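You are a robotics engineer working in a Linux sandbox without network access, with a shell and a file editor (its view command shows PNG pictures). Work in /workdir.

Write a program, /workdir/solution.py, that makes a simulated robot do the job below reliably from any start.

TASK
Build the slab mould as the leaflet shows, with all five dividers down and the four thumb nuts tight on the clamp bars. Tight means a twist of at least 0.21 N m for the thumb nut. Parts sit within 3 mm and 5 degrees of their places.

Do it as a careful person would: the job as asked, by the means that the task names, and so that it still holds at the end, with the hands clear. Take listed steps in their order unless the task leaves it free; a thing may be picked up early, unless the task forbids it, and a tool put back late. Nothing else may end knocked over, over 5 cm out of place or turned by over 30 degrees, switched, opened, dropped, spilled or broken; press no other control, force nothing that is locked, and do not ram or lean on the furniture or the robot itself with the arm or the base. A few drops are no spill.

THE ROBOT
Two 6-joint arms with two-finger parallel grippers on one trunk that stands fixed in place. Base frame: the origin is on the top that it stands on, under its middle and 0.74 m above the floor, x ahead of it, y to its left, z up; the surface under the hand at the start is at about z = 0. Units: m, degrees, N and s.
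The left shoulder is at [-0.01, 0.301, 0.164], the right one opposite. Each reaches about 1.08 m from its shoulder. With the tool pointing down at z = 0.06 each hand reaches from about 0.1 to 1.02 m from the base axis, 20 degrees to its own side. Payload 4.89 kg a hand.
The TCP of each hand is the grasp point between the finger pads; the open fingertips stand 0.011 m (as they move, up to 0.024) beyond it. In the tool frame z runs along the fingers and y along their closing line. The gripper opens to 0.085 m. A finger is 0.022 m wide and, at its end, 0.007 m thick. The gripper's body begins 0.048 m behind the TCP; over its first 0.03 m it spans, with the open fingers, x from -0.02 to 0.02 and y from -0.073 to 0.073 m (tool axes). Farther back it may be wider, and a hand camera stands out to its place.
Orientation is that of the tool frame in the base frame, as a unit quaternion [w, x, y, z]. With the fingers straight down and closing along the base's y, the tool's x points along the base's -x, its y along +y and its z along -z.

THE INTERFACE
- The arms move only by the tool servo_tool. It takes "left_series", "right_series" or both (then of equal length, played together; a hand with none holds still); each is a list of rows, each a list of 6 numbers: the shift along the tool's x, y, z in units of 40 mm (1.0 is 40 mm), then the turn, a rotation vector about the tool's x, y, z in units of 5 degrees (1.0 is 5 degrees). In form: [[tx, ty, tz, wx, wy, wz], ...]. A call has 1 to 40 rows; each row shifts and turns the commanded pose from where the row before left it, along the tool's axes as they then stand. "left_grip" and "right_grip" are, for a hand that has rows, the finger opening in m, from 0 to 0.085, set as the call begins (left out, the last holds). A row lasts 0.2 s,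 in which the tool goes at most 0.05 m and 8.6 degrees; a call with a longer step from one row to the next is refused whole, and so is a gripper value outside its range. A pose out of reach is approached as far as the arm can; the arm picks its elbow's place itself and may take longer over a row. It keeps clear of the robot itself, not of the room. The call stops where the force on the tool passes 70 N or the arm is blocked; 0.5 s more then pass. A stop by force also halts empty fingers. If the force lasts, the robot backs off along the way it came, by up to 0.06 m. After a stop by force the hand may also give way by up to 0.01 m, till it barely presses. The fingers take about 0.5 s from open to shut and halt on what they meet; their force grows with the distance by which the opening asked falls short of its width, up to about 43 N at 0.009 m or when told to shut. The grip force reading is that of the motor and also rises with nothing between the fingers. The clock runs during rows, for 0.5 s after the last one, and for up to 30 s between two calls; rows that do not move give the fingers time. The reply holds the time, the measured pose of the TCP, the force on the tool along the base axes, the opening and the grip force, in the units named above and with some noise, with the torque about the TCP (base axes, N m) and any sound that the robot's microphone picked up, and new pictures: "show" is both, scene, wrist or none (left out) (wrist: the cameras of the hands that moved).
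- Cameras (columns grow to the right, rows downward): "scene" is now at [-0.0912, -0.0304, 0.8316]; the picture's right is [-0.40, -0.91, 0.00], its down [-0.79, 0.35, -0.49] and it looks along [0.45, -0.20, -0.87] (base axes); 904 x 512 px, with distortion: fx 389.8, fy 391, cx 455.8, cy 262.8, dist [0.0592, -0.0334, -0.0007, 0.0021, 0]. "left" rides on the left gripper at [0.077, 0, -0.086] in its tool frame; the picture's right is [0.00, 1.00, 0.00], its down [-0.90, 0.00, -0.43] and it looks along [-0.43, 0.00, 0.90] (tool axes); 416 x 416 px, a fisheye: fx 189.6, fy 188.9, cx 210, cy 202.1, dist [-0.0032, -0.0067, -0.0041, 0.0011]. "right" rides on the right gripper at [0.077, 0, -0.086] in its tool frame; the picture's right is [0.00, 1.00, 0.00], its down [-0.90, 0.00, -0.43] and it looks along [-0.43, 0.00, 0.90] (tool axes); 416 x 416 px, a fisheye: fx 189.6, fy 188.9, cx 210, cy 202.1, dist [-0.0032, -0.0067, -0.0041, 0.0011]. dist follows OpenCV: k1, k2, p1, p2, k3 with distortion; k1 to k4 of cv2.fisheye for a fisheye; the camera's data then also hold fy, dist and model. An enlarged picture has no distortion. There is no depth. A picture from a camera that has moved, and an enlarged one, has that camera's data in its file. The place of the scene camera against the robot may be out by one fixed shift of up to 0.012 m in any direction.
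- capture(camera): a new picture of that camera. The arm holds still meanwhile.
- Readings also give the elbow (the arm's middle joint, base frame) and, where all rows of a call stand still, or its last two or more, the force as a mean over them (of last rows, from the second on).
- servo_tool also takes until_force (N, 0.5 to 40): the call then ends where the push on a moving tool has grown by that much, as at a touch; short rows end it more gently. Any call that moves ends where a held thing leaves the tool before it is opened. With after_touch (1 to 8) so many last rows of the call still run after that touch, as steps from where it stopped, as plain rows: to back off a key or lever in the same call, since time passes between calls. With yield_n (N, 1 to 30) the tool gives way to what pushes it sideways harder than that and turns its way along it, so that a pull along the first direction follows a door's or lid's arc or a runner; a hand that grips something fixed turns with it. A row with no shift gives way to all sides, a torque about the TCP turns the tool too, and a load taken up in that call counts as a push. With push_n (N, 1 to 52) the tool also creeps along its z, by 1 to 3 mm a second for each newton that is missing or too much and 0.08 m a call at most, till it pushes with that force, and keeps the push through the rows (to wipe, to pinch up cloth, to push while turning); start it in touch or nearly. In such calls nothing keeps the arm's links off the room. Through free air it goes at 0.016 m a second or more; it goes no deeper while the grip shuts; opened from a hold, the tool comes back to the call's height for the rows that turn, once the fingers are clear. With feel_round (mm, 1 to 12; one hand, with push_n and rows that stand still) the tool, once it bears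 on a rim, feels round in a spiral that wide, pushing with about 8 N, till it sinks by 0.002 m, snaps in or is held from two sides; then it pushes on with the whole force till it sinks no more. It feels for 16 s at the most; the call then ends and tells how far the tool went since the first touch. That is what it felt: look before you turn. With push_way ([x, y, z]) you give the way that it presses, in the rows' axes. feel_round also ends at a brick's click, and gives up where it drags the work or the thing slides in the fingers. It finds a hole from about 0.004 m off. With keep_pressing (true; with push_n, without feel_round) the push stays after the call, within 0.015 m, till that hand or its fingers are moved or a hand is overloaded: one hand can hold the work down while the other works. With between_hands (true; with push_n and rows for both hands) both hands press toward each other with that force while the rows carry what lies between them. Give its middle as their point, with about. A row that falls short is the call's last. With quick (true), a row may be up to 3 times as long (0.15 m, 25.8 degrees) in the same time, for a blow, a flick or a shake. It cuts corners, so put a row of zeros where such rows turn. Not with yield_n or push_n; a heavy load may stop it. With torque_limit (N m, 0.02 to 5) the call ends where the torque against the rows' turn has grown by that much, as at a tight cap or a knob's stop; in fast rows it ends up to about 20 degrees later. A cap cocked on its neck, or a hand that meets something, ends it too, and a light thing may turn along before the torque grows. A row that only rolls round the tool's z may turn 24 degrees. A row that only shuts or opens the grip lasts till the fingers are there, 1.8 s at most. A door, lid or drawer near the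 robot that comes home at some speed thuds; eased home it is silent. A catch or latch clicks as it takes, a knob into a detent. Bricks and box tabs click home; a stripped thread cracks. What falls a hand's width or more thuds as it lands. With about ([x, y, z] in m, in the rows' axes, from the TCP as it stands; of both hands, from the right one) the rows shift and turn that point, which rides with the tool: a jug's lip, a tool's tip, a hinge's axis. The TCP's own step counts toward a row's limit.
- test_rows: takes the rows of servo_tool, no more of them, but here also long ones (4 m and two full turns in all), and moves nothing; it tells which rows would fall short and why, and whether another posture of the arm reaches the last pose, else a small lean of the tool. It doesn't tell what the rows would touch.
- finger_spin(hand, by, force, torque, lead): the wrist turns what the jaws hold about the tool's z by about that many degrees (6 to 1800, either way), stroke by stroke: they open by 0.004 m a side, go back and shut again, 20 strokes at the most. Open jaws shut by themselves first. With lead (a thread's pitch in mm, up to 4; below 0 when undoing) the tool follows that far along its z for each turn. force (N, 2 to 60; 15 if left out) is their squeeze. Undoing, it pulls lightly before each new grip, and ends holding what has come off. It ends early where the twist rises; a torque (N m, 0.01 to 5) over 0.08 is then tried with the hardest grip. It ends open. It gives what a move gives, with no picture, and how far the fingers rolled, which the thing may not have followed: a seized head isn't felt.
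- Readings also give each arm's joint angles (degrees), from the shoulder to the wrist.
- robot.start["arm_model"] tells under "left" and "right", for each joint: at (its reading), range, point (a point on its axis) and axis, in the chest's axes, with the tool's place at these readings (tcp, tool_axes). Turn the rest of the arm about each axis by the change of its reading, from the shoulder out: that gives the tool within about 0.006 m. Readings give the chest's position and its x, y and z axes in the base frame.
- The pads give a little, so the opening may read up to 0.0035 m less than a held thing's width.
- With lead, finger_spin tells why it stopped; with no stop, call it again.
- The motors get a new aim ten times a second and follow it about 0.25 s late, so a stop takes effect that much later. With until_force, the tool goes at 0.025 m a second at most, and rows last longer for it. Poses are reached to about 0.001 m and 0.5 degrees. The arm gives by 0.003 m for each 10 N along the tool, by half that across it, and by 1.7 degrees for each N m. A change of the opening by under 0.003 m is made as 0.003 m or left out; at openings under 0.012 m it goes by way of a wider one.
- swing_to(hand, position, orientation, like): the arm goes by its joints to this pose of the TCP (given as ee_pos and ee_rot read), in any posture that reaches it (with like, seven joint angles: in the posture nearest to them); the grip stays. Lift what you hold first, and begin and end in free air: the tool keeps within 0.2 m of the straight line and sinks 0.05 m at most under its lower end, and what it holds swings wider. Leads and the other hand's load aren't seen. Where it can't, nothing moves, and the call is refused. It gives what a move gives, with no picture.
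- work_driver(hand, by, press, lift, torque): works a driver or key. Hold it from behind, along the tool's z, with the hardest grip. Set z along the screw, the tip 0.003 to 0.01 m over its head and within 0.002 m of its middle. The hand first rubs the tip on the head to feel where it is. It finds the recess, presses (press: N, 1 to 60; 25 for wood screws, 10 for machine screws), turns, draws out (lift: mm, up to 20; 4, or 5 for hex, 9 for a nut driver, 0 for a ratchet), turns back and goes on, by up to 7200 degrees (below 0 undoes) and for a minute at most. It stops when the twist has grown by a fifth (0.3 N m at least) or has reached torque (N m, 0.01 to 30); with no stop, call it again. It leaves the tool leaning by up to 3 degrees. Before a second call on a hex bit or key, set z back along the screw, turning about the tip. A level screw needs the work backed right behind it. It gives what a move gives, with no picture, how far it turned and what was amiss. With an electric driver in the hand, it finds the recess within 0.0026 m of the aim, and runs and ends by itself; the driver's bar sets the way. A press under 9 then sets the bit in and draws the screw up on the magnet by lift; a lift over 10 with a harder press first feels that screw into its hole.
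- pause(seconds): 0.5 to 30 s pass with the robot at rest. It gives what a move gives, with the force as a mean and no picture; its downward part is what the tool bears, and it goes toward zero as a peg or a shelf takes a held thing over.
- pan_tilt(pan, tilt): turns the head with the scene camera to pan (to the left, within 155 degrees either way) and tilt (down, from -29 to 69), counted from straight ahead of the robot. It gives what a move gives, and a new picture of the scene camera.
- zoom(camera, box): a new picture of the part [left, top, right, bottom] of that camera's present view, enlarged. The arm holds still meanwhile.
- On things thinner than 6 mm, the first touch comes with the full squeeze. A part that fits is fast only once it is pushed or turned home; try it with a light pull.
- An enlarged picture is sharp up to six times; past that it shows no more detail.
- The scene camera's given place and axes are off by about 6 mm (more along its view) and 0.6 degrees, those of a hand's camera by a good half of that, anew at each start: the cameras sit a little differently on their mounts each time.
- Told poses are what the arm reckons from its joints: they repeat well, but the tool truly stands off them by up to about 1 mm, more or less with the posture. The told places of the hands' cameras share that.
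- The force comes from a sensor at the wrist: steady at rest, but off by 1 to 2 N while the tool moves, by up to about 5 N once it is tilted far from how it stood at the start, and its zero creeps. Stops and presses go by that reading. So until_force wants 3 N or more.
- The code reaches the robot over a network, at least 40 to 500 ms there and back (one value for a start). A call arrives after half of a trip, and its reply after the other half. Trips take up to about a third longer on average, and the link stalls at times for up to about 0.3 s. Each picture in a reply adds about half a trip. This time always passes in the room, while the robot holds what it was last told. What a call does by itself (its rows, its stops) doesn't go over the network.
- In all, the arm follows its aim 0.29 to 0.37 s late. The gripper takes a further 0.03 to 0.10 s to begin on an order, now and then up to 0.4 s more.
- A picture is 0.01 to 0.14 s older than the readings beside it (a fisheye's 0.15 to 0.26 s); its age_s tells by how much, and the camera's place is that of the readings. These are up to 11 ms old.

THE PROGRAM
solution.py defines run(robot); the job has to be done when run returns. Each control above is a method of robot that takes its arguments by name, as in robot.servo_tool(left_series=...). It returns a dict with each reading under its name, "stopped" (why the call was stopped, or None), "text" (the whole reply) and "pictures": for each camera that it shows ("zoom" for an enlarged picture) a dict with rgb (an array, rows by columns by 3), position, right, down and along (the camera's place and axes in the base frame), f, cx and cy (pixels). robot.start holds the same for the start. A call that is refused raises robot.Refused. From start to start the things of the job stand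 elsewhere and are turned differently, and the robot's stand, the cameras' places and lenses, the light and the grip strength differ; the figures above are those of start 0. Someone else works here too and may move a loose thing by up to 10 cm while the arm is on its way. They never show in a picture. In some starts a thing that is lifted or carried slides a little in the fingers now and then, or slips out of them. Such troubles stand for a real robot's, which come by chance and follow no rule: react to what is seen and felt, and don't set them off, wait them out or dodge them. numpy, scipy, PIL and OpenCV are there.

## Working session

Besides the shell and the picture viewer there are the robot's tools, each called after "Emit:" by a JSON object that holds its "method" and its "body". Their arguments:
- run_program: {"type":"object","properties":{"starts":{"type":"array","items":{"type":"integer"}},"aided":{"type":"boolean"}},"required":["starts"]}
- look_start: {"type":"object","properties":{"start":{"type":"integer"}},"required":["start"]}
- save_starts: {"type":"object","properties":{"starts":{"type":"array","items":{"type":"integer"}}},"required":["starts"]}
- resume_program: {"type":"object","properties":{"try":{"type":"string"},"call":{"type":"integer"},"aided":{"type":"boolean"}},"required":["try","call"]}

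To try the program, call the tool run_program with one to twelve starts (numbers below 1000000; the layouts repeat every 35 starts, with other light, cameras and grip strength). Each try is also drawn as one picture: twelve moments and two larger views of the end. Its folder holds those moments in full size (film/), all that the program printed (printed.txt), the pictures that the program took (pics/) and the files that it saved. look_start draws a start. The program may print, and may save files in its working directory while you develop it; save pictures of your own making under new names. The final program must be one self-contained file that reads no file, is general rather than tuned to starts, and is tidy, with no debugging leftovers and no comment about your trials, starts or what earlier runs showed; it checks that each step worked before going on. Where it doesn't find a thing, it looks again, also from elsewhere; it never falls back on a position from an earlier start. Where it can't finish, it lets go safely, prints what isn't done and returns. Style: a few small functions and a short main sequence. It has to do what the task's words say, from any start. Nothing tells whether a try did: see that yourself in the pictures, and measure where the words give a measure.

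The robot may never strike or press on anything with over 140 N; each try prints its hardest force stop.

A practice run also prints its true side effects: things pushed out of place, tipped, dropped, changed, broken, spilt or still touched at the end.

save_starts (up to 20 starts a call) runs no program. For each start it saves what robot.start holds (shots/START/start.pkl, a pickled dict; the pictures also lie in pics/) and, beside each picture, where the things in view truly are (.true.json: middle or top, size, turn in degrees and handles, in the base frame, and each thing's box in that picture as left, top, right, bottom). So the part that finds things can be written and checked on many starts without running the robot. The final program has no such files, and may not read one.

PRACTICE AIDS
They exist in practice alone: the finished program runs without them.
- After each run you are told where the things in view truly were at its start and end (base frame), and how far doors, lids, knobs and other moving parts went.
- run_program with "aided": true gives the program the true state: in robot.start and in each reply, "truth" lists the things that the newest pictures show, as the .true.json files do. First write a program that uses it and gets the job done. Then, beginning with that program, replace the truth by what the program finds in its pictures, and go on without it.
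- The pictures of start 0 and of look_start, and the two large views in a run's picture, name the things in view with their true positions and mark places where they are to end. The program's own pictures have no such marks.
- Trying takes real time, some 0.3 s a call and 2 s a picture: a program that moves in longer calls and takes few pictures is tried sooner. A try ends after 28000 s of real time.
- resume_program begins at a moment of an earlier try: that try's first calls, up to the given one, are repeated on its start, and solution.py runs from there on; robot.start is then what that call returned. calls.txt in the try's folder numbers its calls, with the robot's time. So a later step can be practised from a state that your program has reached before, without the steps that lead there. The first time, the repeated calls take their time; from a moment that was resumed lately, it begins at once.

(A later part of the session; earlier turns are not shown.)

```bash
cd /workdir && ls -la . src dev && wc -l src/*
```

```text
.:
total 56
drwxr-xr-x  8 agent agent  4096 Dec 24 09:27 .
drwxr-xr-x 22 root  root   4096 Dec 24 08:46 ..
drwxr-xr-x  2 agent agent  4096 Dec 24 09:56 dev
drwxr-xr-x  2 agent agent  4096 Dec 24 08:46 pics
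drwxr-xr-x 23 agent agent  4096 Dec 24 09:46 runs
drwxr-xr-x 37 agent agent  4096 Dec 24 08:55 shots
-rw-r--r--  1 agent agent 17215 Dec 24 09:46 solution.py
drwxr-xr-x  2 agent agent  4096 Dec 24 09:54 src
drwxr-xr-x  3 agent agent  4096 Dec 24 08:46 start0

dev:
total 1000
drwxr-xr-x 2 agent agent   4096 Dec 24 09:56 .
drwxr-xr-x 8 agent agent   4096 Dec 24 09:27 ..
-rw-r--r-- 1 agent agent    823 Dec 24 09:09 a1.py
-rw-r--r-- 1 agent agent   1362 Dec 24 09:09 a2.py
-rw-r--r-- 1 agent agent   1082 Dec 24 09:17 a3.py
-rw-r--r-- 1 agent agent    926 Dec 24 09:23 a4.py
-rw-r--r-- 1 agent agent    986 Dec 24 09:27 c0.py
-rw-r--r-- 1 agent agent    863 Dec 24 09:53 c1.py
-rw-r--r-- 1 agent agent  28946 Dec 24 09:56 core.py
-rw-r--r-- 1 agent agent   1385 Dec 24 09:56 d0.py
-rw-r--r-- 1 agent agent   2850 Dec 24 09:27 e0.py
-rw-r--r-- 1 agent agent    414 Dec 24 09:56 ed.py
-rw-r--r-- 1 agent agent   2246 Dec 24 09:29 hook.py
-rw-r--r-- 1 agent agent    726 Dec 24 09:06 kin.py
-rw-r--r-- 1 agent agent 242263 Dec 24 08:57 layouts.png
-rw-r--r-- 1 agent agent   1703 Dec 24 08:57 layouts.py
-rw-r--r-- 1 agent agent   2777 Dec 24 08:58 lib0.py
-rw-r--r-- 1 agent agent 249475 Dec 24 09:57 m.jpg
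-rw-r--r-- 1 agent agent 386014 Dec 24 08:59 m2.jpg
-rw-r--r-- 1 agent agent   1117 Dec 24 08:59 mont.py
-rw-r--r-- 1 agent agent   5437 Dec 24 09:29 p1.py
-rw-r--r-- 1 agent agent    971 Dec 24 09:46 p2.py
-rw-r--r-- 1 agent agent    383 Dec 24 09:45 rec.py
-rw-r--r-- 1 agent agent   1753 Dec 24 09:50 s0.py
-rw-r--r-- 1 agent agent   2161 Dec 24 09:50 s1.py
-rw-r--r-- 1 agent agent    629 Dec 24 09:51 u0.py
-rw-r--r-- 1 agent agent    718 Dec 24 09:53 u1.py
-rw-r--r-- 1 agent agent   1984 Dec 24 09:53 u2.py
-rw-r--r-- 1 agent agent   1069 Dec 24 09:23 v0.py

src:
total 48
drwxr-xr-x 2 agent agent 4096 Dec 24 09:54 .
drwxr-xr-x 8 agent agent 4096 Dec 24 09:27 ..
-rw-r--r-- 1 agent agent 5164 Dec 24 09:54 10_parts.py
-rw-r--r-- 1 agent agent 5160 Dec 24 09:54 15_body.py
-rw-r--r-- 1 agent agent 9064 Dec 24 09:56 20_fit.py
-rw-r--r-- 1 agent agent 5508 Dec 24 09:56 25_find.py
-rw-r--r-- 1 agent agent 4050 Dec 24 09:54 30_arm.py
  131 src/10_parts.py
   96 src/15_body.py
  166 src/20_fit.py
  106 src/25_find.py
   93 src/30_arm.py
  592 total
```

```bash
cd /workdir && cat src/10_parts.py src/15_body.py
```

```text
"""Build the slab mould: side boards, end boards, dividers, clamp bars, thumb nuts.

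Lengths are in metres and angles in degrees. A pose is a 4 x 4 matrix in the robot's base frame. A part's own
frame lies in the middle of its underside, x along it and z up. A hand's frame is its tool frame turned so that
z points up when the fingers point down; its camera then sits on the -x side.
"""
import itertools
from functools import cached_property

import cv2
import numpy as np
from numpy.linalg import inv, norm
from scipy.spatial.transform import Rotation

MM = 1e-3


# ---------------------------------------------------------------- poses

def pose(x=0., y=0., z=0., yaw=0., pitch=0., roll=0.):
    (ca, cb, cc), (sa, sb, sc) = np.cos(np.radians([yaw, pitch, roll])), np.sin(np.radians([yaw, pitch, roll]))
    return np.array([[ca * cb, ca * sb * sc - sa * cc, ca * sb * cc + sa * sc, x],
                     [sa * cb, sa * sb * sc + ca * cc, sa * sb * cc - ca * sc, y],
                     [-sb, cb * sc, cb * cc, z],
                     [0., 0., 0., 1.]])


def frame(axes, origin):
    T = np.eye(4)
    T[:3, :3], T[:3, 3] = axes, origin
    return T


def apply(T, points):
    return np.asarray(points) @ T[:3, :3].T + T[:3, 3]


def raised(T, dz):
    return pose(z=dz) @ T


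def yaw_of(T):
    return np.degrees(np.arctan2(T[1, 0], T[0, 0]))


def tilt_of(T):
    return np.degrees(np.arccos(np.clip(T[2, 2], -1, 1)))


def wrap(angle, period=360):
    return (angle + period / 2) % period - period / 2


def gap(A, B):
    """Distance and angle between two poses."""
    return norm(A[:3, 3] - B[:3, 3]), np.degrees(Rotation.from_matrix(A[:3, :3].T @ B[:3, :3]).magnitude())


# ---------------------------------------------------------------- the parts

def strokes(corners, step=7, closed=True):
    """A polygon (mm) cut into short strokes of five points each (m)."""
    corners, out = np.array(corners, float), []
    for a, b in zip(corners, np.roll(corners, -1, 0) if closed else corners[1:]):
        n = max(1, round(norm(b - a) / step))
        out += [a + (b - a) * ((i + np.linspace(.2, .8, 5)) / n)[:, None] for i in range(n)]
    return np.array(out) * MM


def ring(x, y, z, radius, count=12):
    turn = (np.arange(count)[:, None] + np.linspace(.2, .8, 5)) * 2 * np.pi / count
    return np.stack([x + radius * np.cos(turn), y + radius * np.sin(turn), z + 0 * turn], -1) * MM


def top_face(length, width, z, grooves=()):
    """Outline of a top face with grooves (x, width, depth) in its +y side."""
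    x, y = length / 2, width / 2
    corners = [(x, -y, z), (-x, -y, z), (-x, 0, z), (-x, y, z)]
    for at, wide, deep in grooves:
        a, b = at - wide / 2, at + wide / 2
        corners += [(a, y, z), (a, y - deep, z), (b, y - deep, z), (b, y, z)]
    return strokes(corners + [(x, y, z), (x, 0, z)])


class Kind:
    """A kind of part: how many there are, their size, their tint and the edges by which they are known."""

    def __init__(self, name, count, size, tint, edges, foot=0):
        self.name, self.count, self.tint, self.edges = name, count, tint, np.concatenate(edges)
        self.size, self.foot = np.array(size) * MM, foot * MM
        self.length, self.width, self.height = self.size

    def box(self, T):
        return T @ pose(z=self.height / 2), self.size / 2


SIDE_GROOVES = [(-123, 13.6, 4.8), (-58.5, 4.6, 3.8), (0, 4.6, 3.8), (58.5, 4.6, 3.8), (123, 13.6, 4.8)]
BASE = Kind("base", 1, (300, 232, 16), "pale", [top_face(300, 232, 16)])
SIDE = Kind("side board", 2, (286, 26, 50), "wood",
            [top_face(286, 26, 50, SIDE_GROOVES), ring(-123, -2, 50, 4.8), ring(123, -2, 50, 4.8)])
END = Kind("end board", 2, (176, 12, 50), "wood", [top_face(176, 12, 50, [(-28, 4.6, 3.8), (28, 4.6, 3.8)])])
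LONG = Kind("long divider", 2, (240, 3, 44), "pale", [
    top_face(b - a, 3, 44) + [(a + b) / 2 * MM, 0, 0]
    for a, b in ((-120, -60.8), (-56.2, -2.3), (2.3, 56.2), (60.8, 120))], foot=6)
CROSS = Kind("cross divider", 3, (174, 3, 44), "blue", [top_face(174, 3, 44)], foot=6)
BAR = Kind("clamp bar", 2, (226, 24, 12), "brown", [top_face(226, 24, 12), ring(-99, 0, 12, 4.8), ring(99, 0, 12, 4.8)])
NUT = Kind("thumb nut", 4, (30, 30, 17), "dark", [ring(0, 0, 17, 14.6, 24), ring(0, 0, 17, 4.6, 16)])
RACK = Kind("rack", 1, (100, 164, 24), "wood", [top_face(100, 164, 24)])
ORDER = (SIDE, END, LONG, CROSS, BAR, NUT)

STUD_TOP, RIM = .092, .066
STUDS = np.array([(x, y, 0.) for x in (-.123, .123) for y in (-.099, .099)])
SEATS = {SIDE: [pose(0, -.097, .016), pose(0, .097, .016, 180)],
         END: [pose(-.123, 0, .016, -90), pose(.123, 0, .016, 90)],
         LONG: [pose(0, y, .016) for y in (-.028, .028)],
         CROSS: [pose(x, 0, .016, 90) for x in (0, -.0585, .0585)],
         BAR: [pose(x, 0, RIM, 90) for x in (-.123, .123)],
         NUT: [pose(x, y, .078) for x, y, _ in STUDS]}


class Part:
    def __init__(self, kind, T):
        self.kind, self.pose = kind, T
        self.slot = None    # which of its kind's seats it has taken
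        self.seat = None    # its pose on the base, once it is built in

    @property
    def box(self):
        return self.kind.box(self.pose)


# ---------------------------------------------------------------- the robot's body as balls

TIP = 25 * MM    # how far nearly shut fingers reach below the hand's origin
POLE = np.array([(0, 0, .04, .052)] + [(-.22 * max(0, z - .1), 0, z, .032) for z in np.arange(.09, .7, .04)]
                + [(-.1, 0, .82, .1)])


def hand_balls(opening):
    """Balls (x, y, z, radius) that fill the gripper, in the hand's frame; the last two are its camera."""
    w, up = opening / 2 / MM, 12 * (opening / .085) ** 2.5
    finger = [(x, w + 3.5, up - 20.5, 4.5) for x in (-7, 0, 7)]
    finger += [(x, w + 6.5, up + z, 7.5) for x in (-5, 5) for z in (-12, 0, 12)]
    finger += [(0, w + 19, up + 27, 18), (0, w / 2 + 42, 50, 19), (0, w / 4 + 50, 74, 20)]
    finger += [(x, w * .7 + 7, 40, 14) for x in (-9, 9)]
    rest = [(0, 0, 76, 36), (0, 0, 110, 46), (0, 0, 150, 46), (0, 0, 195, 48), (0, 0, 242, 58),
            (-83, 0, 104, 22), (-55, 0, 125, 22)]
    return np.array([(x, s * y, z, r) for s in (-1, 1) for x, y, z, r in finger] + rest) * MM


def part_balls(kind):
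    """Balls that fill a part, in its own frame."""
    r = max(kind.width / 2, .008)
    xs = np.linspace(-1, 1, 1 + int(kind.length / .032) * 2) * (kind.length / 2 - r)
    zs = (.008, kind.height - .008) if kind.height > .02 else (kind.height / 2,)
    return np.array([(x, 0, z, r + .005) for x in xs for z in zs])


def carried(T, balls):
    """Balls of a moving frame at each of its poses."""
    T = np.asarray(T)
    centres = balls[:, :3] @ np.swapaxes(T[..., :3, :3], -1, -2) + T[..., None, :3, 3]
    return np.concatenate([centres, balls[:, 3:] + 0 * centres[..., :1]], -1)


def ball_overlap(a, b):
    """How deep two sets of balls cut into each other, for each pose."""
    square = (a[..., None, :3] ** 2).sum(-1) + (b[..., None, :, :3] ** 2).sum(-1)
    apart = np.sqrt(abs(square - 2 * a[..., :3] @ np.swapaxes(b[..., :3], -1, -2)))
    return (a[..., None, 3] + b[..., None, :, 3] - apart).max((-1, -2))


def box_overlap(balls, boxes):
    """How deep balls cut into boxes (pose, half size), for each pose."""
    deepest = np.full(balls.shape[:-2], -1.)
    for T, half in boxes:
        out = abs((balls[..., :3] - T[:3, 3]) @ T[:3, :3]) - half
        apart = np.sqrt((np.maximum(out, 0) ** 2).sum(-1)) + np.minimum(out.max(-1), 0)
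        deepest = np.maximum(deepest, (balls[..., 3] - apart).max(-1))
    return deepest


class Linkage:
    """Where an arm's links are for given poses of its hand, with the elbow up."""

    def __init__(self, shoulder):
        self.shoulder, self.sign = shoulder, -np.sign(shoulder[1])

    def heading(self, hands):
        wrist = hands[..., :3, 3] + .242 * hands[..., :3, 2] - self.shoulder
        aside = np.arcsin(np.minimum(1, .127 / norm(wrist[..., :2], axis=-1)))
        return np.degrees(np.arctan2(wrist[..., 1], wrist[..., 0]) - self.sign * aside)

    def links(self, hands):
        """Balls of the wrist, of the forearm and of the upper arm, and how far each pose is out of range."""
        turn = np.radians(self.heading(hands))
        ahead = np.stack([np.cos(turn), np.sin(turn), 0 * turn], 1)
        aside = self.sign * np.cross([0, 0, 1], ahead)
        wrist = hands[:, :3, 3] + .242 * hands[:, :3, 2]
        pin = self.sign * np.cross(aside, hands[:, :3, 2])
        pin /= norm(pin, axis=1)[:, None] + 1e-9
        corner = wrist - .1 * pin
        end = corner - .127 * aside
        span = norm(end - self.shoulder, axis=1)
        rise = (np.arctan2(end[:, 2] - self.shoulder[2], ((end - self.shoulder) * ahead).sum(1))
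                + np.arccos(np.clip((.425 ** 2 + span ** 2 - .392 ** 2) / (.85 * span), -1, 1)))
        upper = ahead * np.cos(rise)[:, None] + np.outer(np.sin(rise), [0, 0, 1])
        elbow, top = self.shoulder + .425 * upper, self.shoulder + .137 * aside
        roll = np.degrees(np.arccos(np.clip((pin * hands[:, :3, 0]).sum(1), -1, 1)))
        excess = np.max([span - .808, .125 - span, .165 - norm((wrist - self.shoulder)[:, :2], axis=1),
                         (roll - 168) * 2 * MM], 0)
        groups = ([(wrist - .05 * pin, .05), (corner, .058), (corner - .045 * aside, .058), (end + .04 * aside, .058)],
                  [(end + (elbow - end) * s, .062 + .015 * s) for s in np.linspace(0, 1, 7)],
                  [(top + upper * s, .088) for s in (0, .03, .06, .1, .15, .22, .32, .425)]
                  + [(self.shoulder - [0, 0, s] + 0 * top, .086) for s in (0, .05, .1, .15)])
        return *[np.stack([np.c_[c, r + 0 * span] for c, r in group], 1) for group in groups], excess

    def balls(self, hands, opening, load=None):
        """All balls of arm, hand and load at each pose, and how far the arm there is in its own way."""
        hands = np.asarray(hands)
        wrist, forearm, upper, excess = self.links(hands)
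        tool = carried(hands, hand_balls(opening) if load is None else np.r_[hand_balls(opening), load])
        outer = np.concatenate([tool, wrist], 1)
        every = np.concatenate([outer, forearm, upper], 1)
        return every, 3 * np.max([excess, ball_overlap(outer, upper) + .008, ball_overlap(every, POLE) + .005], 0)
```

```bash
cd /workdir && cat src/20_fit.py src/25_find.py
```

```text
# ---------------------------------------------------------------- fitting edges in a picture

def camera_pose(picture):
    axes = np.array([picture["right"], picture["down"], picture["along"]]).T
    return frame(Rotation.from_matrix(axes).as_matrix(), picture["position"])


def hidden(eye, points, boxes):
    """Which points lie behind one of the boxes (pose, half size), seen from the eye."""
    out = np.zeros(len(points), bool)
    for T, half in boxes:
        start, half = apply(inv(T), eye), half - .4 * MM
        way = apply(inv(T), points) - start + 1e-12
        a, b = (-half - start) / way, (half - start) / way
        enter, leave = np.minimum(a, b).max(1), np.maximum(a, b).min(1)
        out |= (enter < leave) & (enter < 1) & (leave > 0)
    return out


class View:
    """A picture of a hand camera, with the pose of the hand and the balls of the robot that may block it."""

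    def __init__(self, picture, arm):
        self.lens, self.arm, self.rgb, self.told = picture, arm, picture["rgb"], camera_pose(picture)
        self.hand = self.told @ inv(arm.bracket)
        self.body = np.concatenate([arm.body(), arm.other.body()])
        self.image = cv2.GaussianBlur(255 * (self.rgb.astype(np.float32) / 255 + .02) ** .7, (0, 0), .6)

    @property
    def camera(self):
        return self.told @ self.arm.mount

    @cached_property
    def clear(self):
        """The pixels that show something other than the robot."""
        lens, size = self.lens, self.rgb.shape[1::-1]
        u, v = np.meshgrid(*[np.arange(1.5, n, 4) for n in size])
        x, y = (u - lens["cx"]) / lens["f"], (v - lens["cy"]) / lens.get("fy", lens["f"])
        r = np.hypot(x, y) + 1e-9
        off = r if lens.get("model") == "fisheye" else np.arctan(r)
        rays = np.stack([x / r * np.sin(off), y / r * np.sin(off), np.cos(off)], -1)
        balls = carried(inv(self.told), self.body)
        balls = balls[norm(balls[:, :3], axis=1) > balls[:, 3] + .03]
        blocked = (rays @ balls[:, :3].T > np.sqrt((balls[:, :3] ** 2).sum(1) - balls[:, 3] ** 2)).any(-1)
        return cv2.resize(np.float32(blocked | (off > 1.05)), size) < .3

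    @cached_property
    def tints(self):
        """For each tint, how strongly each pixel shows it, with the grey table as the measure."""
        colour = np.log(cv2.GaussianBlur(self.rgb.astype(np.float32), (0, 0), .7) + 10)
        table = self.from_above(colour, pose(.38, self.told[1, 3]), .01, 32).reshape(-1, 3)
        table = table[table[:, 1] >= np.nanpercentile(table[:, 1], 15)]
        table = table[np.argsort(table[:, 0] - table[:, 2])[len(table) // 10:len(table) * 4 // 10 + 1]]
        red, light, blue = np.moveaxis(colour - table.mean(0), -1, 0)
        warm = red - blue
        return {"pale": 3 * light - 3 * np.minimum(abs(warm - .18), .6),
                "wood": np.clip(5 * warm - .8, 0, 1) * np.clip(2.5 + 3 * light, .8, 4),
                "brown": np.clip(7 * (red - light), 0, 2.2) * np.clip(3 * light + 4.5, 0, 1),
                "blue": np.clip(-5 * warm - .3, 0, 1) * np.clip(3 + 2 * light, 1, 4),
                "dark": -2.5 * light - 4 * np.maximum(abs(warm - .15) - .4, 0),
                "coloured": np.float32((abs(warm - .03) > .33) & (light > -1.1))}

    def pixels(self, points):
        """Pixels of points in the camera's frame."""
        lens, (x, y, z) = self.lens, np.moveaxis(points, -1, 0)
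        if lens.get("model") == "fisheye":
            r = np.hypot(x, y) + 1e-12
            t = np.arctan2(r, z)
            scale = np.where(t < 1.1, t * np.polyval([*lens["dist"][::-1], 1], t * t), 9) / r
        else:
            scale = 1 / np.maximum(z, 1e-3)
        return np.stack([lens["f"] * x * scale + lens["cx"], lens.get("fy", lens["f"]) * y * scale + lens["cy"]], -1)

    def project(self, points):
        return self.pixels(apply(inv(self.camera), points))

    def shows(self, uv):
        return cv2.remap(np.uint8(self.clear), np.float32(uv), None, cv2.INTER_NEAREST) > 0

    def sees(self, points, boxes=()):
        return self.shows(self.project(points)[None])[0] & ~hidden(self.camera[:3, 3], points, boxes)

    def from_above(self, image, T, cell, count):
        """The image laid on the x-y plane of T, count cells to each side; NaN where that is out of sight."""
        x, y = np.meshgrid(*[np.arange(-count, count + 1) * cell] * 2)
        uv = np.float32(self.project(apply(T, np.stack([x, y, 0 * x], -1))))
        plan = cv2.remap(image, uv, None, cv2.INTER_LINEAR)
        plan[~self.shows(uv)] = np.nan
        return plan

    def contrast(self, uv, reach):
        """Normals of strokes (pixels), steps across them and the colour change at each step."""
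        along = uv[:, -1] - uv[:, 0]
        normal = along[:, ::-1] * [1, -1] / (norm(along, axis=1)[:, None] + 1e-9)
        steps = np.arange(-np.ceil(reach) - 1, np.ceil(reach) + 1.1, .5)
        grid = (uv[:, :, None] + normal[:, None, None] * steps[:, None]).astype(np.float32)
        colour = cv2.remap(self.image, grid.reshape(-1, len(steps), 2), None, cv2.INTER_CUBIC,
                           borderMode=cv2.BORDER_REPLICATE).reshape(len(uv), 5, len(steps), 3).mean(1)
        return normal, steps[1:-1], norm(colour[:, 2:] - colour[:, :-2], axis=2)

    def nearest_edges(self, uv, reach):
        """For strokes (pixels): the edge point that lies across each, its normal, and whether there is one."""
        normal, steps, change = self.contrast(uv, reach)
        a, b, c = change[:, :-2], change[:, 1:-1], change[:, 2:]
        worth = (b >= a) * (b > c) * (b > 4) * np.sqrt(b) * np.exp(-1.5 * (steps[1:-1] / reach) ** 2)
        best = np.arange(len(uv)), worth.argmax(1)
        a, b, c = a[best], b[best], c[best]
        shift = steps[1:-1][best[1]] + .25 * np.clip((a - c) / (a - 2 * b + c - 1e-6), -2, 2)
        return uv[:, 2] + normal * shift[:, None], normal, worth[best] > 0


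def refine(looks, spread, reaches, start=None):
    """Robust least squares on edges. A look is a view with a function from the unknowns to strokes in its camera's
    frame. Returns the unknowns and, for each stroke, whether it ends up on an edge."""
    spread = np.array(spread, float)
    x = np.zeros(len(spread)) if start is None else start / spread
    for reach in reaches:
        found = [view.nearest_edges(view.pixels(model(x * spread)), reach) for view, model in looks]
        there = np.concatenate([f[2] for f in found])

        def misses(at):
            return np.concatenate([((view.pixels(model(at * spread)[:, 2]) - point) * normal).sum(1)
                                   for (view, model), (point, normal, _) in zip(looks, found)])
        miss = misses(x)
        slope = np.array([(misses(x + e * 1e-3) - miss) * 1e3 for e in np.eye(len(x))]).T
        there &= abs(slope).max(1) < 1e3
        step, scale = np.zeros(len(x)), max(.5, reach / 3)
        for _ in range(6):
            weight = there / (1 + ((miss + slope @ step) / scale) ** 2) / scale ** 2
            step = -np.linalg.solve(slope.T @ (slope * weight[:, None]) + np.eye(len(x)), slope.T @ (weight * miss) + x)
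        x = x + step
    return x * spread, there & (abs(miss + slope @ step) < 1.2)


def sweep(view, model, spans):
    """Try a grid of the unknowns within their spans and return the point with the most edge under the strokes."""
    uv = view.pixels(model(np.zeros(len(spans))))
    flow = np.array([(view.pixels(model(e * 1e-3)[:, 2]) - uv[:, 2]) * 1e3 for e in np.diag(spans)])
    keep = abs(flow).max((0, 2)) < 1e3
    uv, flow = uv[keep], flow[:, keep]
    normal, steps, change = view.contrast(uv, min(70, norm(flow, axis=2).sum(0).max()))
    flow = (flow * normal).sum(2)
    counts = np.clip(np.ceil(np.percentile(abs(flow), 98, axis=1) / 1.2), 0, 18).astype(int)
    grid = np.array(list(itertools.product(*[np.arange(-n, n + 1) / max(n, 1) for n in counts])), np.float32)
    worth = cv2.blur(change / (change + 25), (3, 1))
    index = np.clip((grid @ flow.astype(np.float32) - np.float32(steps[0])) * 2 + .5, 0, len(steps) - 1).astype(int)
    score = worth[np.arange(len(uv)), index].sum(1) - .3 * (grid ** 2).sum(1)
    return grid[score.argmax()] * spans


def fit(views, edges, T, spread, boxes=(), search=None):
    """Pose near T that lays the edges on the pictures, and the share of them that is borne out. spread says how far
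    each of x, y, z, yaw, pitch and roll may be out; search gives spans to be tried through first."""
    names, looks = list(spread), []
    for view in views:
        shown = edges[view.sees(apply(T, edges[:, 2]), boxes)]
        if len(shown) >= 6:
            looks.append((view, lambda x, shown=shown, start=inv(view.camera) @ T:
                          apply(start @ pose(**dict(zip(names, x))), shown)))
    if not looks:
        return T, 0.
    start = sweep(*looks[0], np.array([search.get(name, 0.) for name in names])) if search else None
    x, good = refine(looks, list(spread.values()), (3, 2, 2) if search else (6, 4, 2, 2), start)
    return T @ pose(**dict(zip(names, x))), good.mean()


# ---------------------------------------------------------------- finding things in a picture

CELL, CELLS = 2 * MM, 210


def slid(plan, x, y):
    """The plan's values at an offset (m) from each cell."""
    return cv2.warpAffine(plan, np.float32([[1, 0, -x / CELL], [0, 1, -y / CELL]]), plan.shape[::-1])


def peaks(score, count, least, apart):
    score = score.copy()
    for _ in range(count):
        _, best, _, (column, row) = cv2.minMaxLoc(score)
        if best < least:
            return
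        cv2.circle(score, (column, row), round(apart / CELL), 0, -1)
        yield best, pose((column - CELLS) * CELL, (row - CELLS) * CELL)


def match_outline(view, tint, centre, sides, yaws, least=.55):
    """Places (score, pose) near centre, best first, where a level outline has the tint inside and not outside. A side
    of the outline is (x, y, inward axis, inward sign, length, weight)."""
    plan, found = view.from_above(view.tints[tint], centre, CELL, CELLS), []
    for yaw in yaws:
        turned = cv2.warpAffine(plan, cv2.getRotationMatrix2D((CELLS, CELLS), float(yaw), 1), plan.shape,
                                borderValue=np.nan)
        steps = [np.clip(cv2.patchNaNs(np.roll(turned, -2, 1 - k) - np.roll(turned, 2, 1 - k), 0), -1, 1) for k in (0, 1)]
        lines = {(k, length): cv2.blur(steps[k], (1, round(length / CELL))[::1 - 2 * k])
                 for k, length in {(side[2], side[4]) for side in sides}}
        score = sum(sign * weight * slid(lines[k, length], x, y) for x, y, k, sign, length, weight in sides)
        found += [(s, centre @ pose(yaw=yaw) @ T) for s, T in peaks(cv2.blur(score, (3, 3)), 4, least, .016)]
    kept = []
    for s, T in sorted(found, key=lambda f: -f[0]):
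        if all((abs((inv(K) @ T)[:2, 3]) > [.06, .018]).any() for _, K in kept):
            kept.append((s, T))
    return kept


def match_discs(view, centre):
    """Places (score, pose) of dark discs as wide as a nut."""
    plan = view.from_above(view.tints["dark"], centre, CELL, CELLS)
    rim = [np.clip(np.nan_to_num(slid(plan, *way * .0095) - slid(plan, *way * .021)), -1, 1)
           for way in ring(0, 0, 0, 1000)[:, 2, :2]]
    score = np.sort(rim, 0)[:9].mean(0) * (plan > .8)
    return [(s, centre @ T) for s, T in peaks(cv2.blur(score, (3, 3)), 5, .3, .025)]


def locate(view, kind, T, boxes=(), doubt=.008):
    """A standing part's pose near T, with its grooves on the side where they show, and how well it is borne out."""
    turn = 0 if kind is NUT else min(4., np.degrees(doubt / kind.length * 1.5))
    spread = dict(x=.01, y=.01, yaw=turn + .01)
    fits = [fit([view], kind.edges, T @ pose(yaw=flip), spread, boxes, dict(x=doubt * 1.3, y=doubt, yaw=turn))
            for flip in ((0, 180) if kind in (SIDE, END) else (0,))]
    return max(fits, key=lambda f: f[1])


def evenness(view, kind, T):
    """1 where the part's tint runs unbroken along its top, down to a half where it does not."""
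    line = apply(T, [(x * kind.length, 0, kind.height) for x in np.linspace(-.38, .38, 40)])
    uv = np.float32(view.project(line[view.sees(line)]))
    if len(uv) < 10:
        return .5
    low, middle = np.percentile(cv2.remap(view.tints[kind.tint], uv[None], None, cv2.INTER_LINEAR), [12, 50])
    return 1. if kind is LONG else 1 - np.clip(middle - low - .8, 0, 1) / 2


def spot(view, kind, boxes=(), near=None):
    """Parts of a kind that the picture shows, as (trust, pose)."""
    centre = pose(*((.38, view.told[1, 3]) if near is None else near), kind.foot + kind.height)
    if kind is NUT:
        matches = match_discs(view, centre)
    else:
        x, y = kind.length / 2, max(kind.width / 2, .004)
        sides = [(0, -s * y, 1, s, kind.length, .35) for s in (-1, 1)] + [(-s * x, 0, 0, s, kind.width, .15) for s in (-1, 1)]
        matches = match_outline(view, kind.tint, centre, sides, np.arange(-90, 90, 2.5))
    found = []
    for score, T in matches[:6]:
        if not hidden(view.told[:3, 3], T[None, :3, 3], boxes)[0]:
            T, share = locate(view, kind, raised(T, -kind.height), boxes, .004 if kind is NUT else .008)
            found.append((score * share * evenness(view, kind, T), T))
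    return found


def leaflet_boxes(T):
    """The two leaves of the standing leaflet, from the middle of its front edge."""
    return [(T @ pose(.095 + s * .0475, 0, .133, pitch=-s * 19.6), np.array([.003, .216, .144])) for s in (-1, 1)]


def find_room(views):
    """Boxes for the leaflet and for the walls at the table's far and right edges."""
    def best(x, y, sides, yaws, trust):
        found = [(score * trust(v, T), T) for v in views
                 for score, T in match_outline(v, "pale", pose(x, v.told[1, 3] + y), sides, yaws)[:8]]
        return [T for score, T in sorted(found, key=lambda f: -f[0])[:1] if score > .62]

    face = strokes([(0, -212.5, 1), (0, 212.5, 1), (95, 212.5, 266), (95, -212.5, 266)], 12)
    front = [(0, 0, 0, 1, .42, .7), (.016, -.2125, 1, 1, .03, .15), (.016, .2125, 1, -1, .03, .15)]
    leaflet = best(.5, 0, front, np.arange(-20, 21), lambda v, T: fit([v], face, T, dict(x=.005, y=.005, yaw=1))[1])
    far = best(.6, 0, [(0, 0, 0, 1, .25, 1)], [0], lambda v, T: T[0, 3] > .62)
    right = best(.35, -.3, [(0, 0, 1, -1, .5, 1)], [0], lambda v, T: T[1, 3] < -.5)
    return ([box for T in leaflet for box in leaflet_boxes(T)]
            + [(pose(T[0, 3] + .5), np.array([.53, 2, 2])) for T in far]
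            + [(pose(0, T[1, 3] - .5), np.array([2, .495, 2])) for T in right])
```

```bash
cd /workdir && cat src/30_arm.py dev/hook.py dev/rec.py dev/ed.py dev/mont.py
```

```text
# ---------------------------------------------------------------- driving an arm

TOOL = np.diag([-1., 1., -1., 1.])


class Trouble(Exception):
    """A step did not go as it should."""


def between(A, B, step=.048, turn=8.3):
    """Poses along the straight way from A to B, B included."""
    spin = Rotation.from_matrix(A[:3, :3].T @ B[:3, :3]).as_rotvec()
    count = int(max(1, np.ceil(gap(A, B)[0] / step), np.ceil(np.degrees(norm(spin)) / turn)))
    return [frame(A[:3, :3] @ Rotation.from_rotvec(spin * s).as_matrix(), A[:3, 3] + (B - A)[:3, 3] * s)
            for s in np.arange(1, count + 1) / count]


class Arm:
    """One arm with its gripper and camera. aim is the commanded pose of the hand, pose the measured one."""

    def __init__(self, robot, side, readings):
        self.robot, self.side, self.readings, self.other = robot, side, readings, None
        self.linkage = Linkage(np.add(readings["arm_model"][side]["point"][0], readings["chest position"]))
        self.aim = self.pose
        self.bracket = inv(self.pose) @ camera_pose(readings["pictures"][side])
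        self.mount, self.calibrated = np.eye(4), False    # where the camera truly is, from where it is told to be
        self.held, self.hold = None, None    # the part in the fingers and its pose in the hand's frame

    def reading(self, name):
        return np.array(self.readings[f"{self.side}_{name}"], float)

    @property
    def pose(self):
        w, x, y, z = self.reading("ee_rot")
        return frame(Rotation.from_quat([x, y, z, w]).as_matrix(), self.reading("ee_pos")) @ TOOL

    @property
    def opening(self):
        return float(np.clip(self.reading("gripper_width"), 0, .085))

    @property
    def load(self):
        return carried(self.hold, part_balls(self.held.kind)) if self.held else None

    def body(self):
        return self.linkage.balls([self.pose], self.opening)[0][0]

    def rows(self, poses):
        steps = [TOOL @ inv(A) @ B @ TOOL for A, B in zip([self.aim, *poses], poses)]
        return [[*map(float, S[:3, 3] / .04), *map(float, Rotation.from_matrix(S[:3, :3]).as_rotvec(degrees=True) / 5)]
                for S in steps]

    def follow(self, poses, grip=None, **options):
        """Send the hand through the poses. Returns why it stopped early, or None."""
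        if grip is not None:
            options[f"{self.side}_grip"] = float(min(grip, .085))
        for i in range(0, len(poses), 40):
            start, end = self.aim, poses[i:i + 40][-1]
            reply = self.robot.servo_tool(**{f"{self.side}_series": self.rows(poses[i:i + 40])}, **options)
            self.readings.update(reply)
            stop = reply["stopped"] or ("out of reach" if "out of reach" in reply["text"] else None)
            if stop and "row's line" in stop:
                way = (end - start)[:3, 3]
                self.aim = pose(*way * (way @ (self.pose - end)[:3, 3]) / (way @ way + 1e-12)) @ end
            else:
                self.aim = self.pose if stop or "push_n" in options else end
            if stop:
                return stop
        return None

    def move(self, *goals, rest=0, **options):
        poses = [T for A, B in zip([self.aim, *goals], goals) for T in between(A, B)]
        return self.follow(poses + poses[-1:] * rest, **options)

    def grip(self, opening):
        self.follow([self.aim], grip=opening)

    def look(self):
        """A picture taken with the hand at rest."""
        for _ in range(3):
            view = View(self.robot.capture(camera=self.side)["pictures"][self.side], self)
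            shift, turn = gap(view.hand, self.pose)
            if shift < .4 * MM and turn < .25:
                break
            self.follow([self.aim])
        return view

    def zoom(self, view, point, half=35):
        u, v = np.clip(view.project(point), half, np.array(view.rgb.shape[1::-1]) - half).astype(int).tolist()
        reply = self.robot.zoom(camera=self.side, box=[u - half, v - half, u + half, v + half])
        return View(reply["pictures"]["zoom"], self)



# ======== dev wrapper
import sys as _sys, pickle as _pk, time as _time, traceback as _tb, os as _os
class _Rec:
    def __init__(s,robot):
        s._r=robot; s.start=robot.start; s.Refused=robot.Refused; s.n=0
        s._f=open('rec.pkl','wb'); s._dump(('start',{},robot.start))
    def _dump(s,e):
        r=e[2]
        if isinstance(r,dict) and r.get('pictures'):
            r=dict(r); r['pictures']={k:dict(p,rgb=cv2.imencode('.png',p['rgb'],[cv2.IMWRITE_PNG_COMPRESSION,1])[1]) for k,p in r['pictures'].items()}
        _pk.dump((e[0],e[1],r),s._f); s._f.flush()
    def __getattr__(s,name):
        def call(**k):
            s.n+=1
            try: r=getattr(s._r,name)(**k)
            except s._r.Refused as e:
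                s._dump((name,k,str(e))); print('   #',s.n,name,'REFUSED',e); raise
            s._dump((name,k,r)); _show(s.n,name,k,r); s.last=r
            return r
        return call
def _show(n,name,k,r):
    if name in('capture','zoom'): return
    if name=='test_rows': print('   #',n,name,r['text'][:150].replace('\n',' '));return
    for side in ('left','right'):
        if side+'_series' in k or k.get('hand')==side:
            o={a:(round(b,4) if isinstance(b,float) else b) for a,b in k.items() if 'series' not in a and a not in('hand','show')}
            w,x,y,z=r[side+'_ee_rot'];e=Rotation.from_matrix(Rotation.from_quat([x,y,z,w]).as_matrix()@TOOL[:3,:3]).as_euler('ZYX',degrees=True)
            print('   #',n,'t%.0f'%r['time_s'],side[0].upper(),len(k.get(side+'_series',[])),o or '','%.1f %.1f %.1f'%tuple(np.array(r[side+'_ee_pos'])*1e3),'(%.1f %.1f %.1f)'%tuple(e),'F',r[side+'_wrist_force'],'M',r[side+'_moment'],'w%.1f'%(r[side+'_gripper_width']*1e3),r['stopped'] or '',
              {a:b for a,b in r.items() if not a.startswith(('left_','right_','left joints','right joints','chest','head')) and a not in('text','stopped','time_s','truth','pictures')} or '')
_run=run
def run(robot):
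    out=_sys.stdout; _sys.stdout=open('o.txt','w',buffering=1)
    np.set_printoptions(precision=2,suppress=True,linewidth=200)
    R=_Rec(robot)
    try: _run(R)
    except Exception: print(_tb.format_exc()); print(_tb.format_exc()[-600:],file=out)
    print('cpu',_time.process_time())
    _sys.stdout=out
import pickle,glob,cv2,numpy as np
def load(run,decode=True):
    f=open(glob.glob(f'/workdir/runs/{run}*/rec.pkl')[0],'rb');out=[]
    while True:
        try:e=pickle.load(f)
        except EOFError:break
        if decode and isinstance(e[2],dict):
            for p in (e[2].get('pictures') or {}).values(): p['rgb']=cv2.imdecode(p['rgb'],1)
        out.append(e)
    return out
def sub(f,a,b):
    f=f if '/' in f else __import__('glob').glob(f'/workdir/src/{f}*')[0]
    s=open(f).read();assert s.count(a)==1,(s.count(a),a);open(f,'w').write(s.replace(a,b))
def cut(f,a,b,new):
    f=f if '/' in f else __import__('glob').glob(f'/workdir/src/{f}*')[0]
    s=open(f).read();assert s.count(a)==1,(s.count(a),a);i=s.index(a);j=s.index(b,i+1) if b else len(s);open(f,'w').write(s[:i]+new+s[j:])
import sys,pickle,cv2,numpy as np
def mont(ims,cols=4,size=416,out='/workdir/dev/m.jpg',labels=None):
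    T=[]
    for i,im in enumerate(ims):
        s=size/max(im.shape[:2]); im=cv2.resize(im,None,fx=s,fy=s,interpolation=cv2.INTER_AREA if s<1 else cv2.INTER_CUBIC) if abs(s-1)>1e-6 else im.copy()
        if im.ndim==2: im=np.dstack([im]*3)
        c=np.zeros((size,size,3),np.uint8);c[:im.shape[0],:im.shape[1]]=im[:size,:size]
        cv2.putText(c,str(labels[i] if labels is not None else i),(3,16),0,.5,(255,0,0),2);T.append(c)
    while len(T)%cols:T.append(np.zeros_like(T[0]))
    cv2.imwrite(out,np.vstack([np.hstack(T[i:i+cols]) for i in range(0,len(T),cols)])[...,::-1],[cv2.IMWRITE_JPEG_QUALITY,92])
if __name__=='__main__':
    import glob
    run=glob.glob(f'/workdir/runs/{sys.argv[1]}*')[0]
    idx=eval(sys.argv[2]); cols=int(sys.argv[3]) if len(sys.argv)>3 else 4; size=int(sys.argv[4]) if len(sys.argv)>4 else 416
    idx=[i for i in idx if glob.glob(f'{run}/pics/{i:03d}_*.png')]
    mont([cv2.imread(glob.glob(f'{run}/pics/{i:03d}_*.png')[0])[...,::-1] for i in idx],cols,size,labels=list(idx))
```

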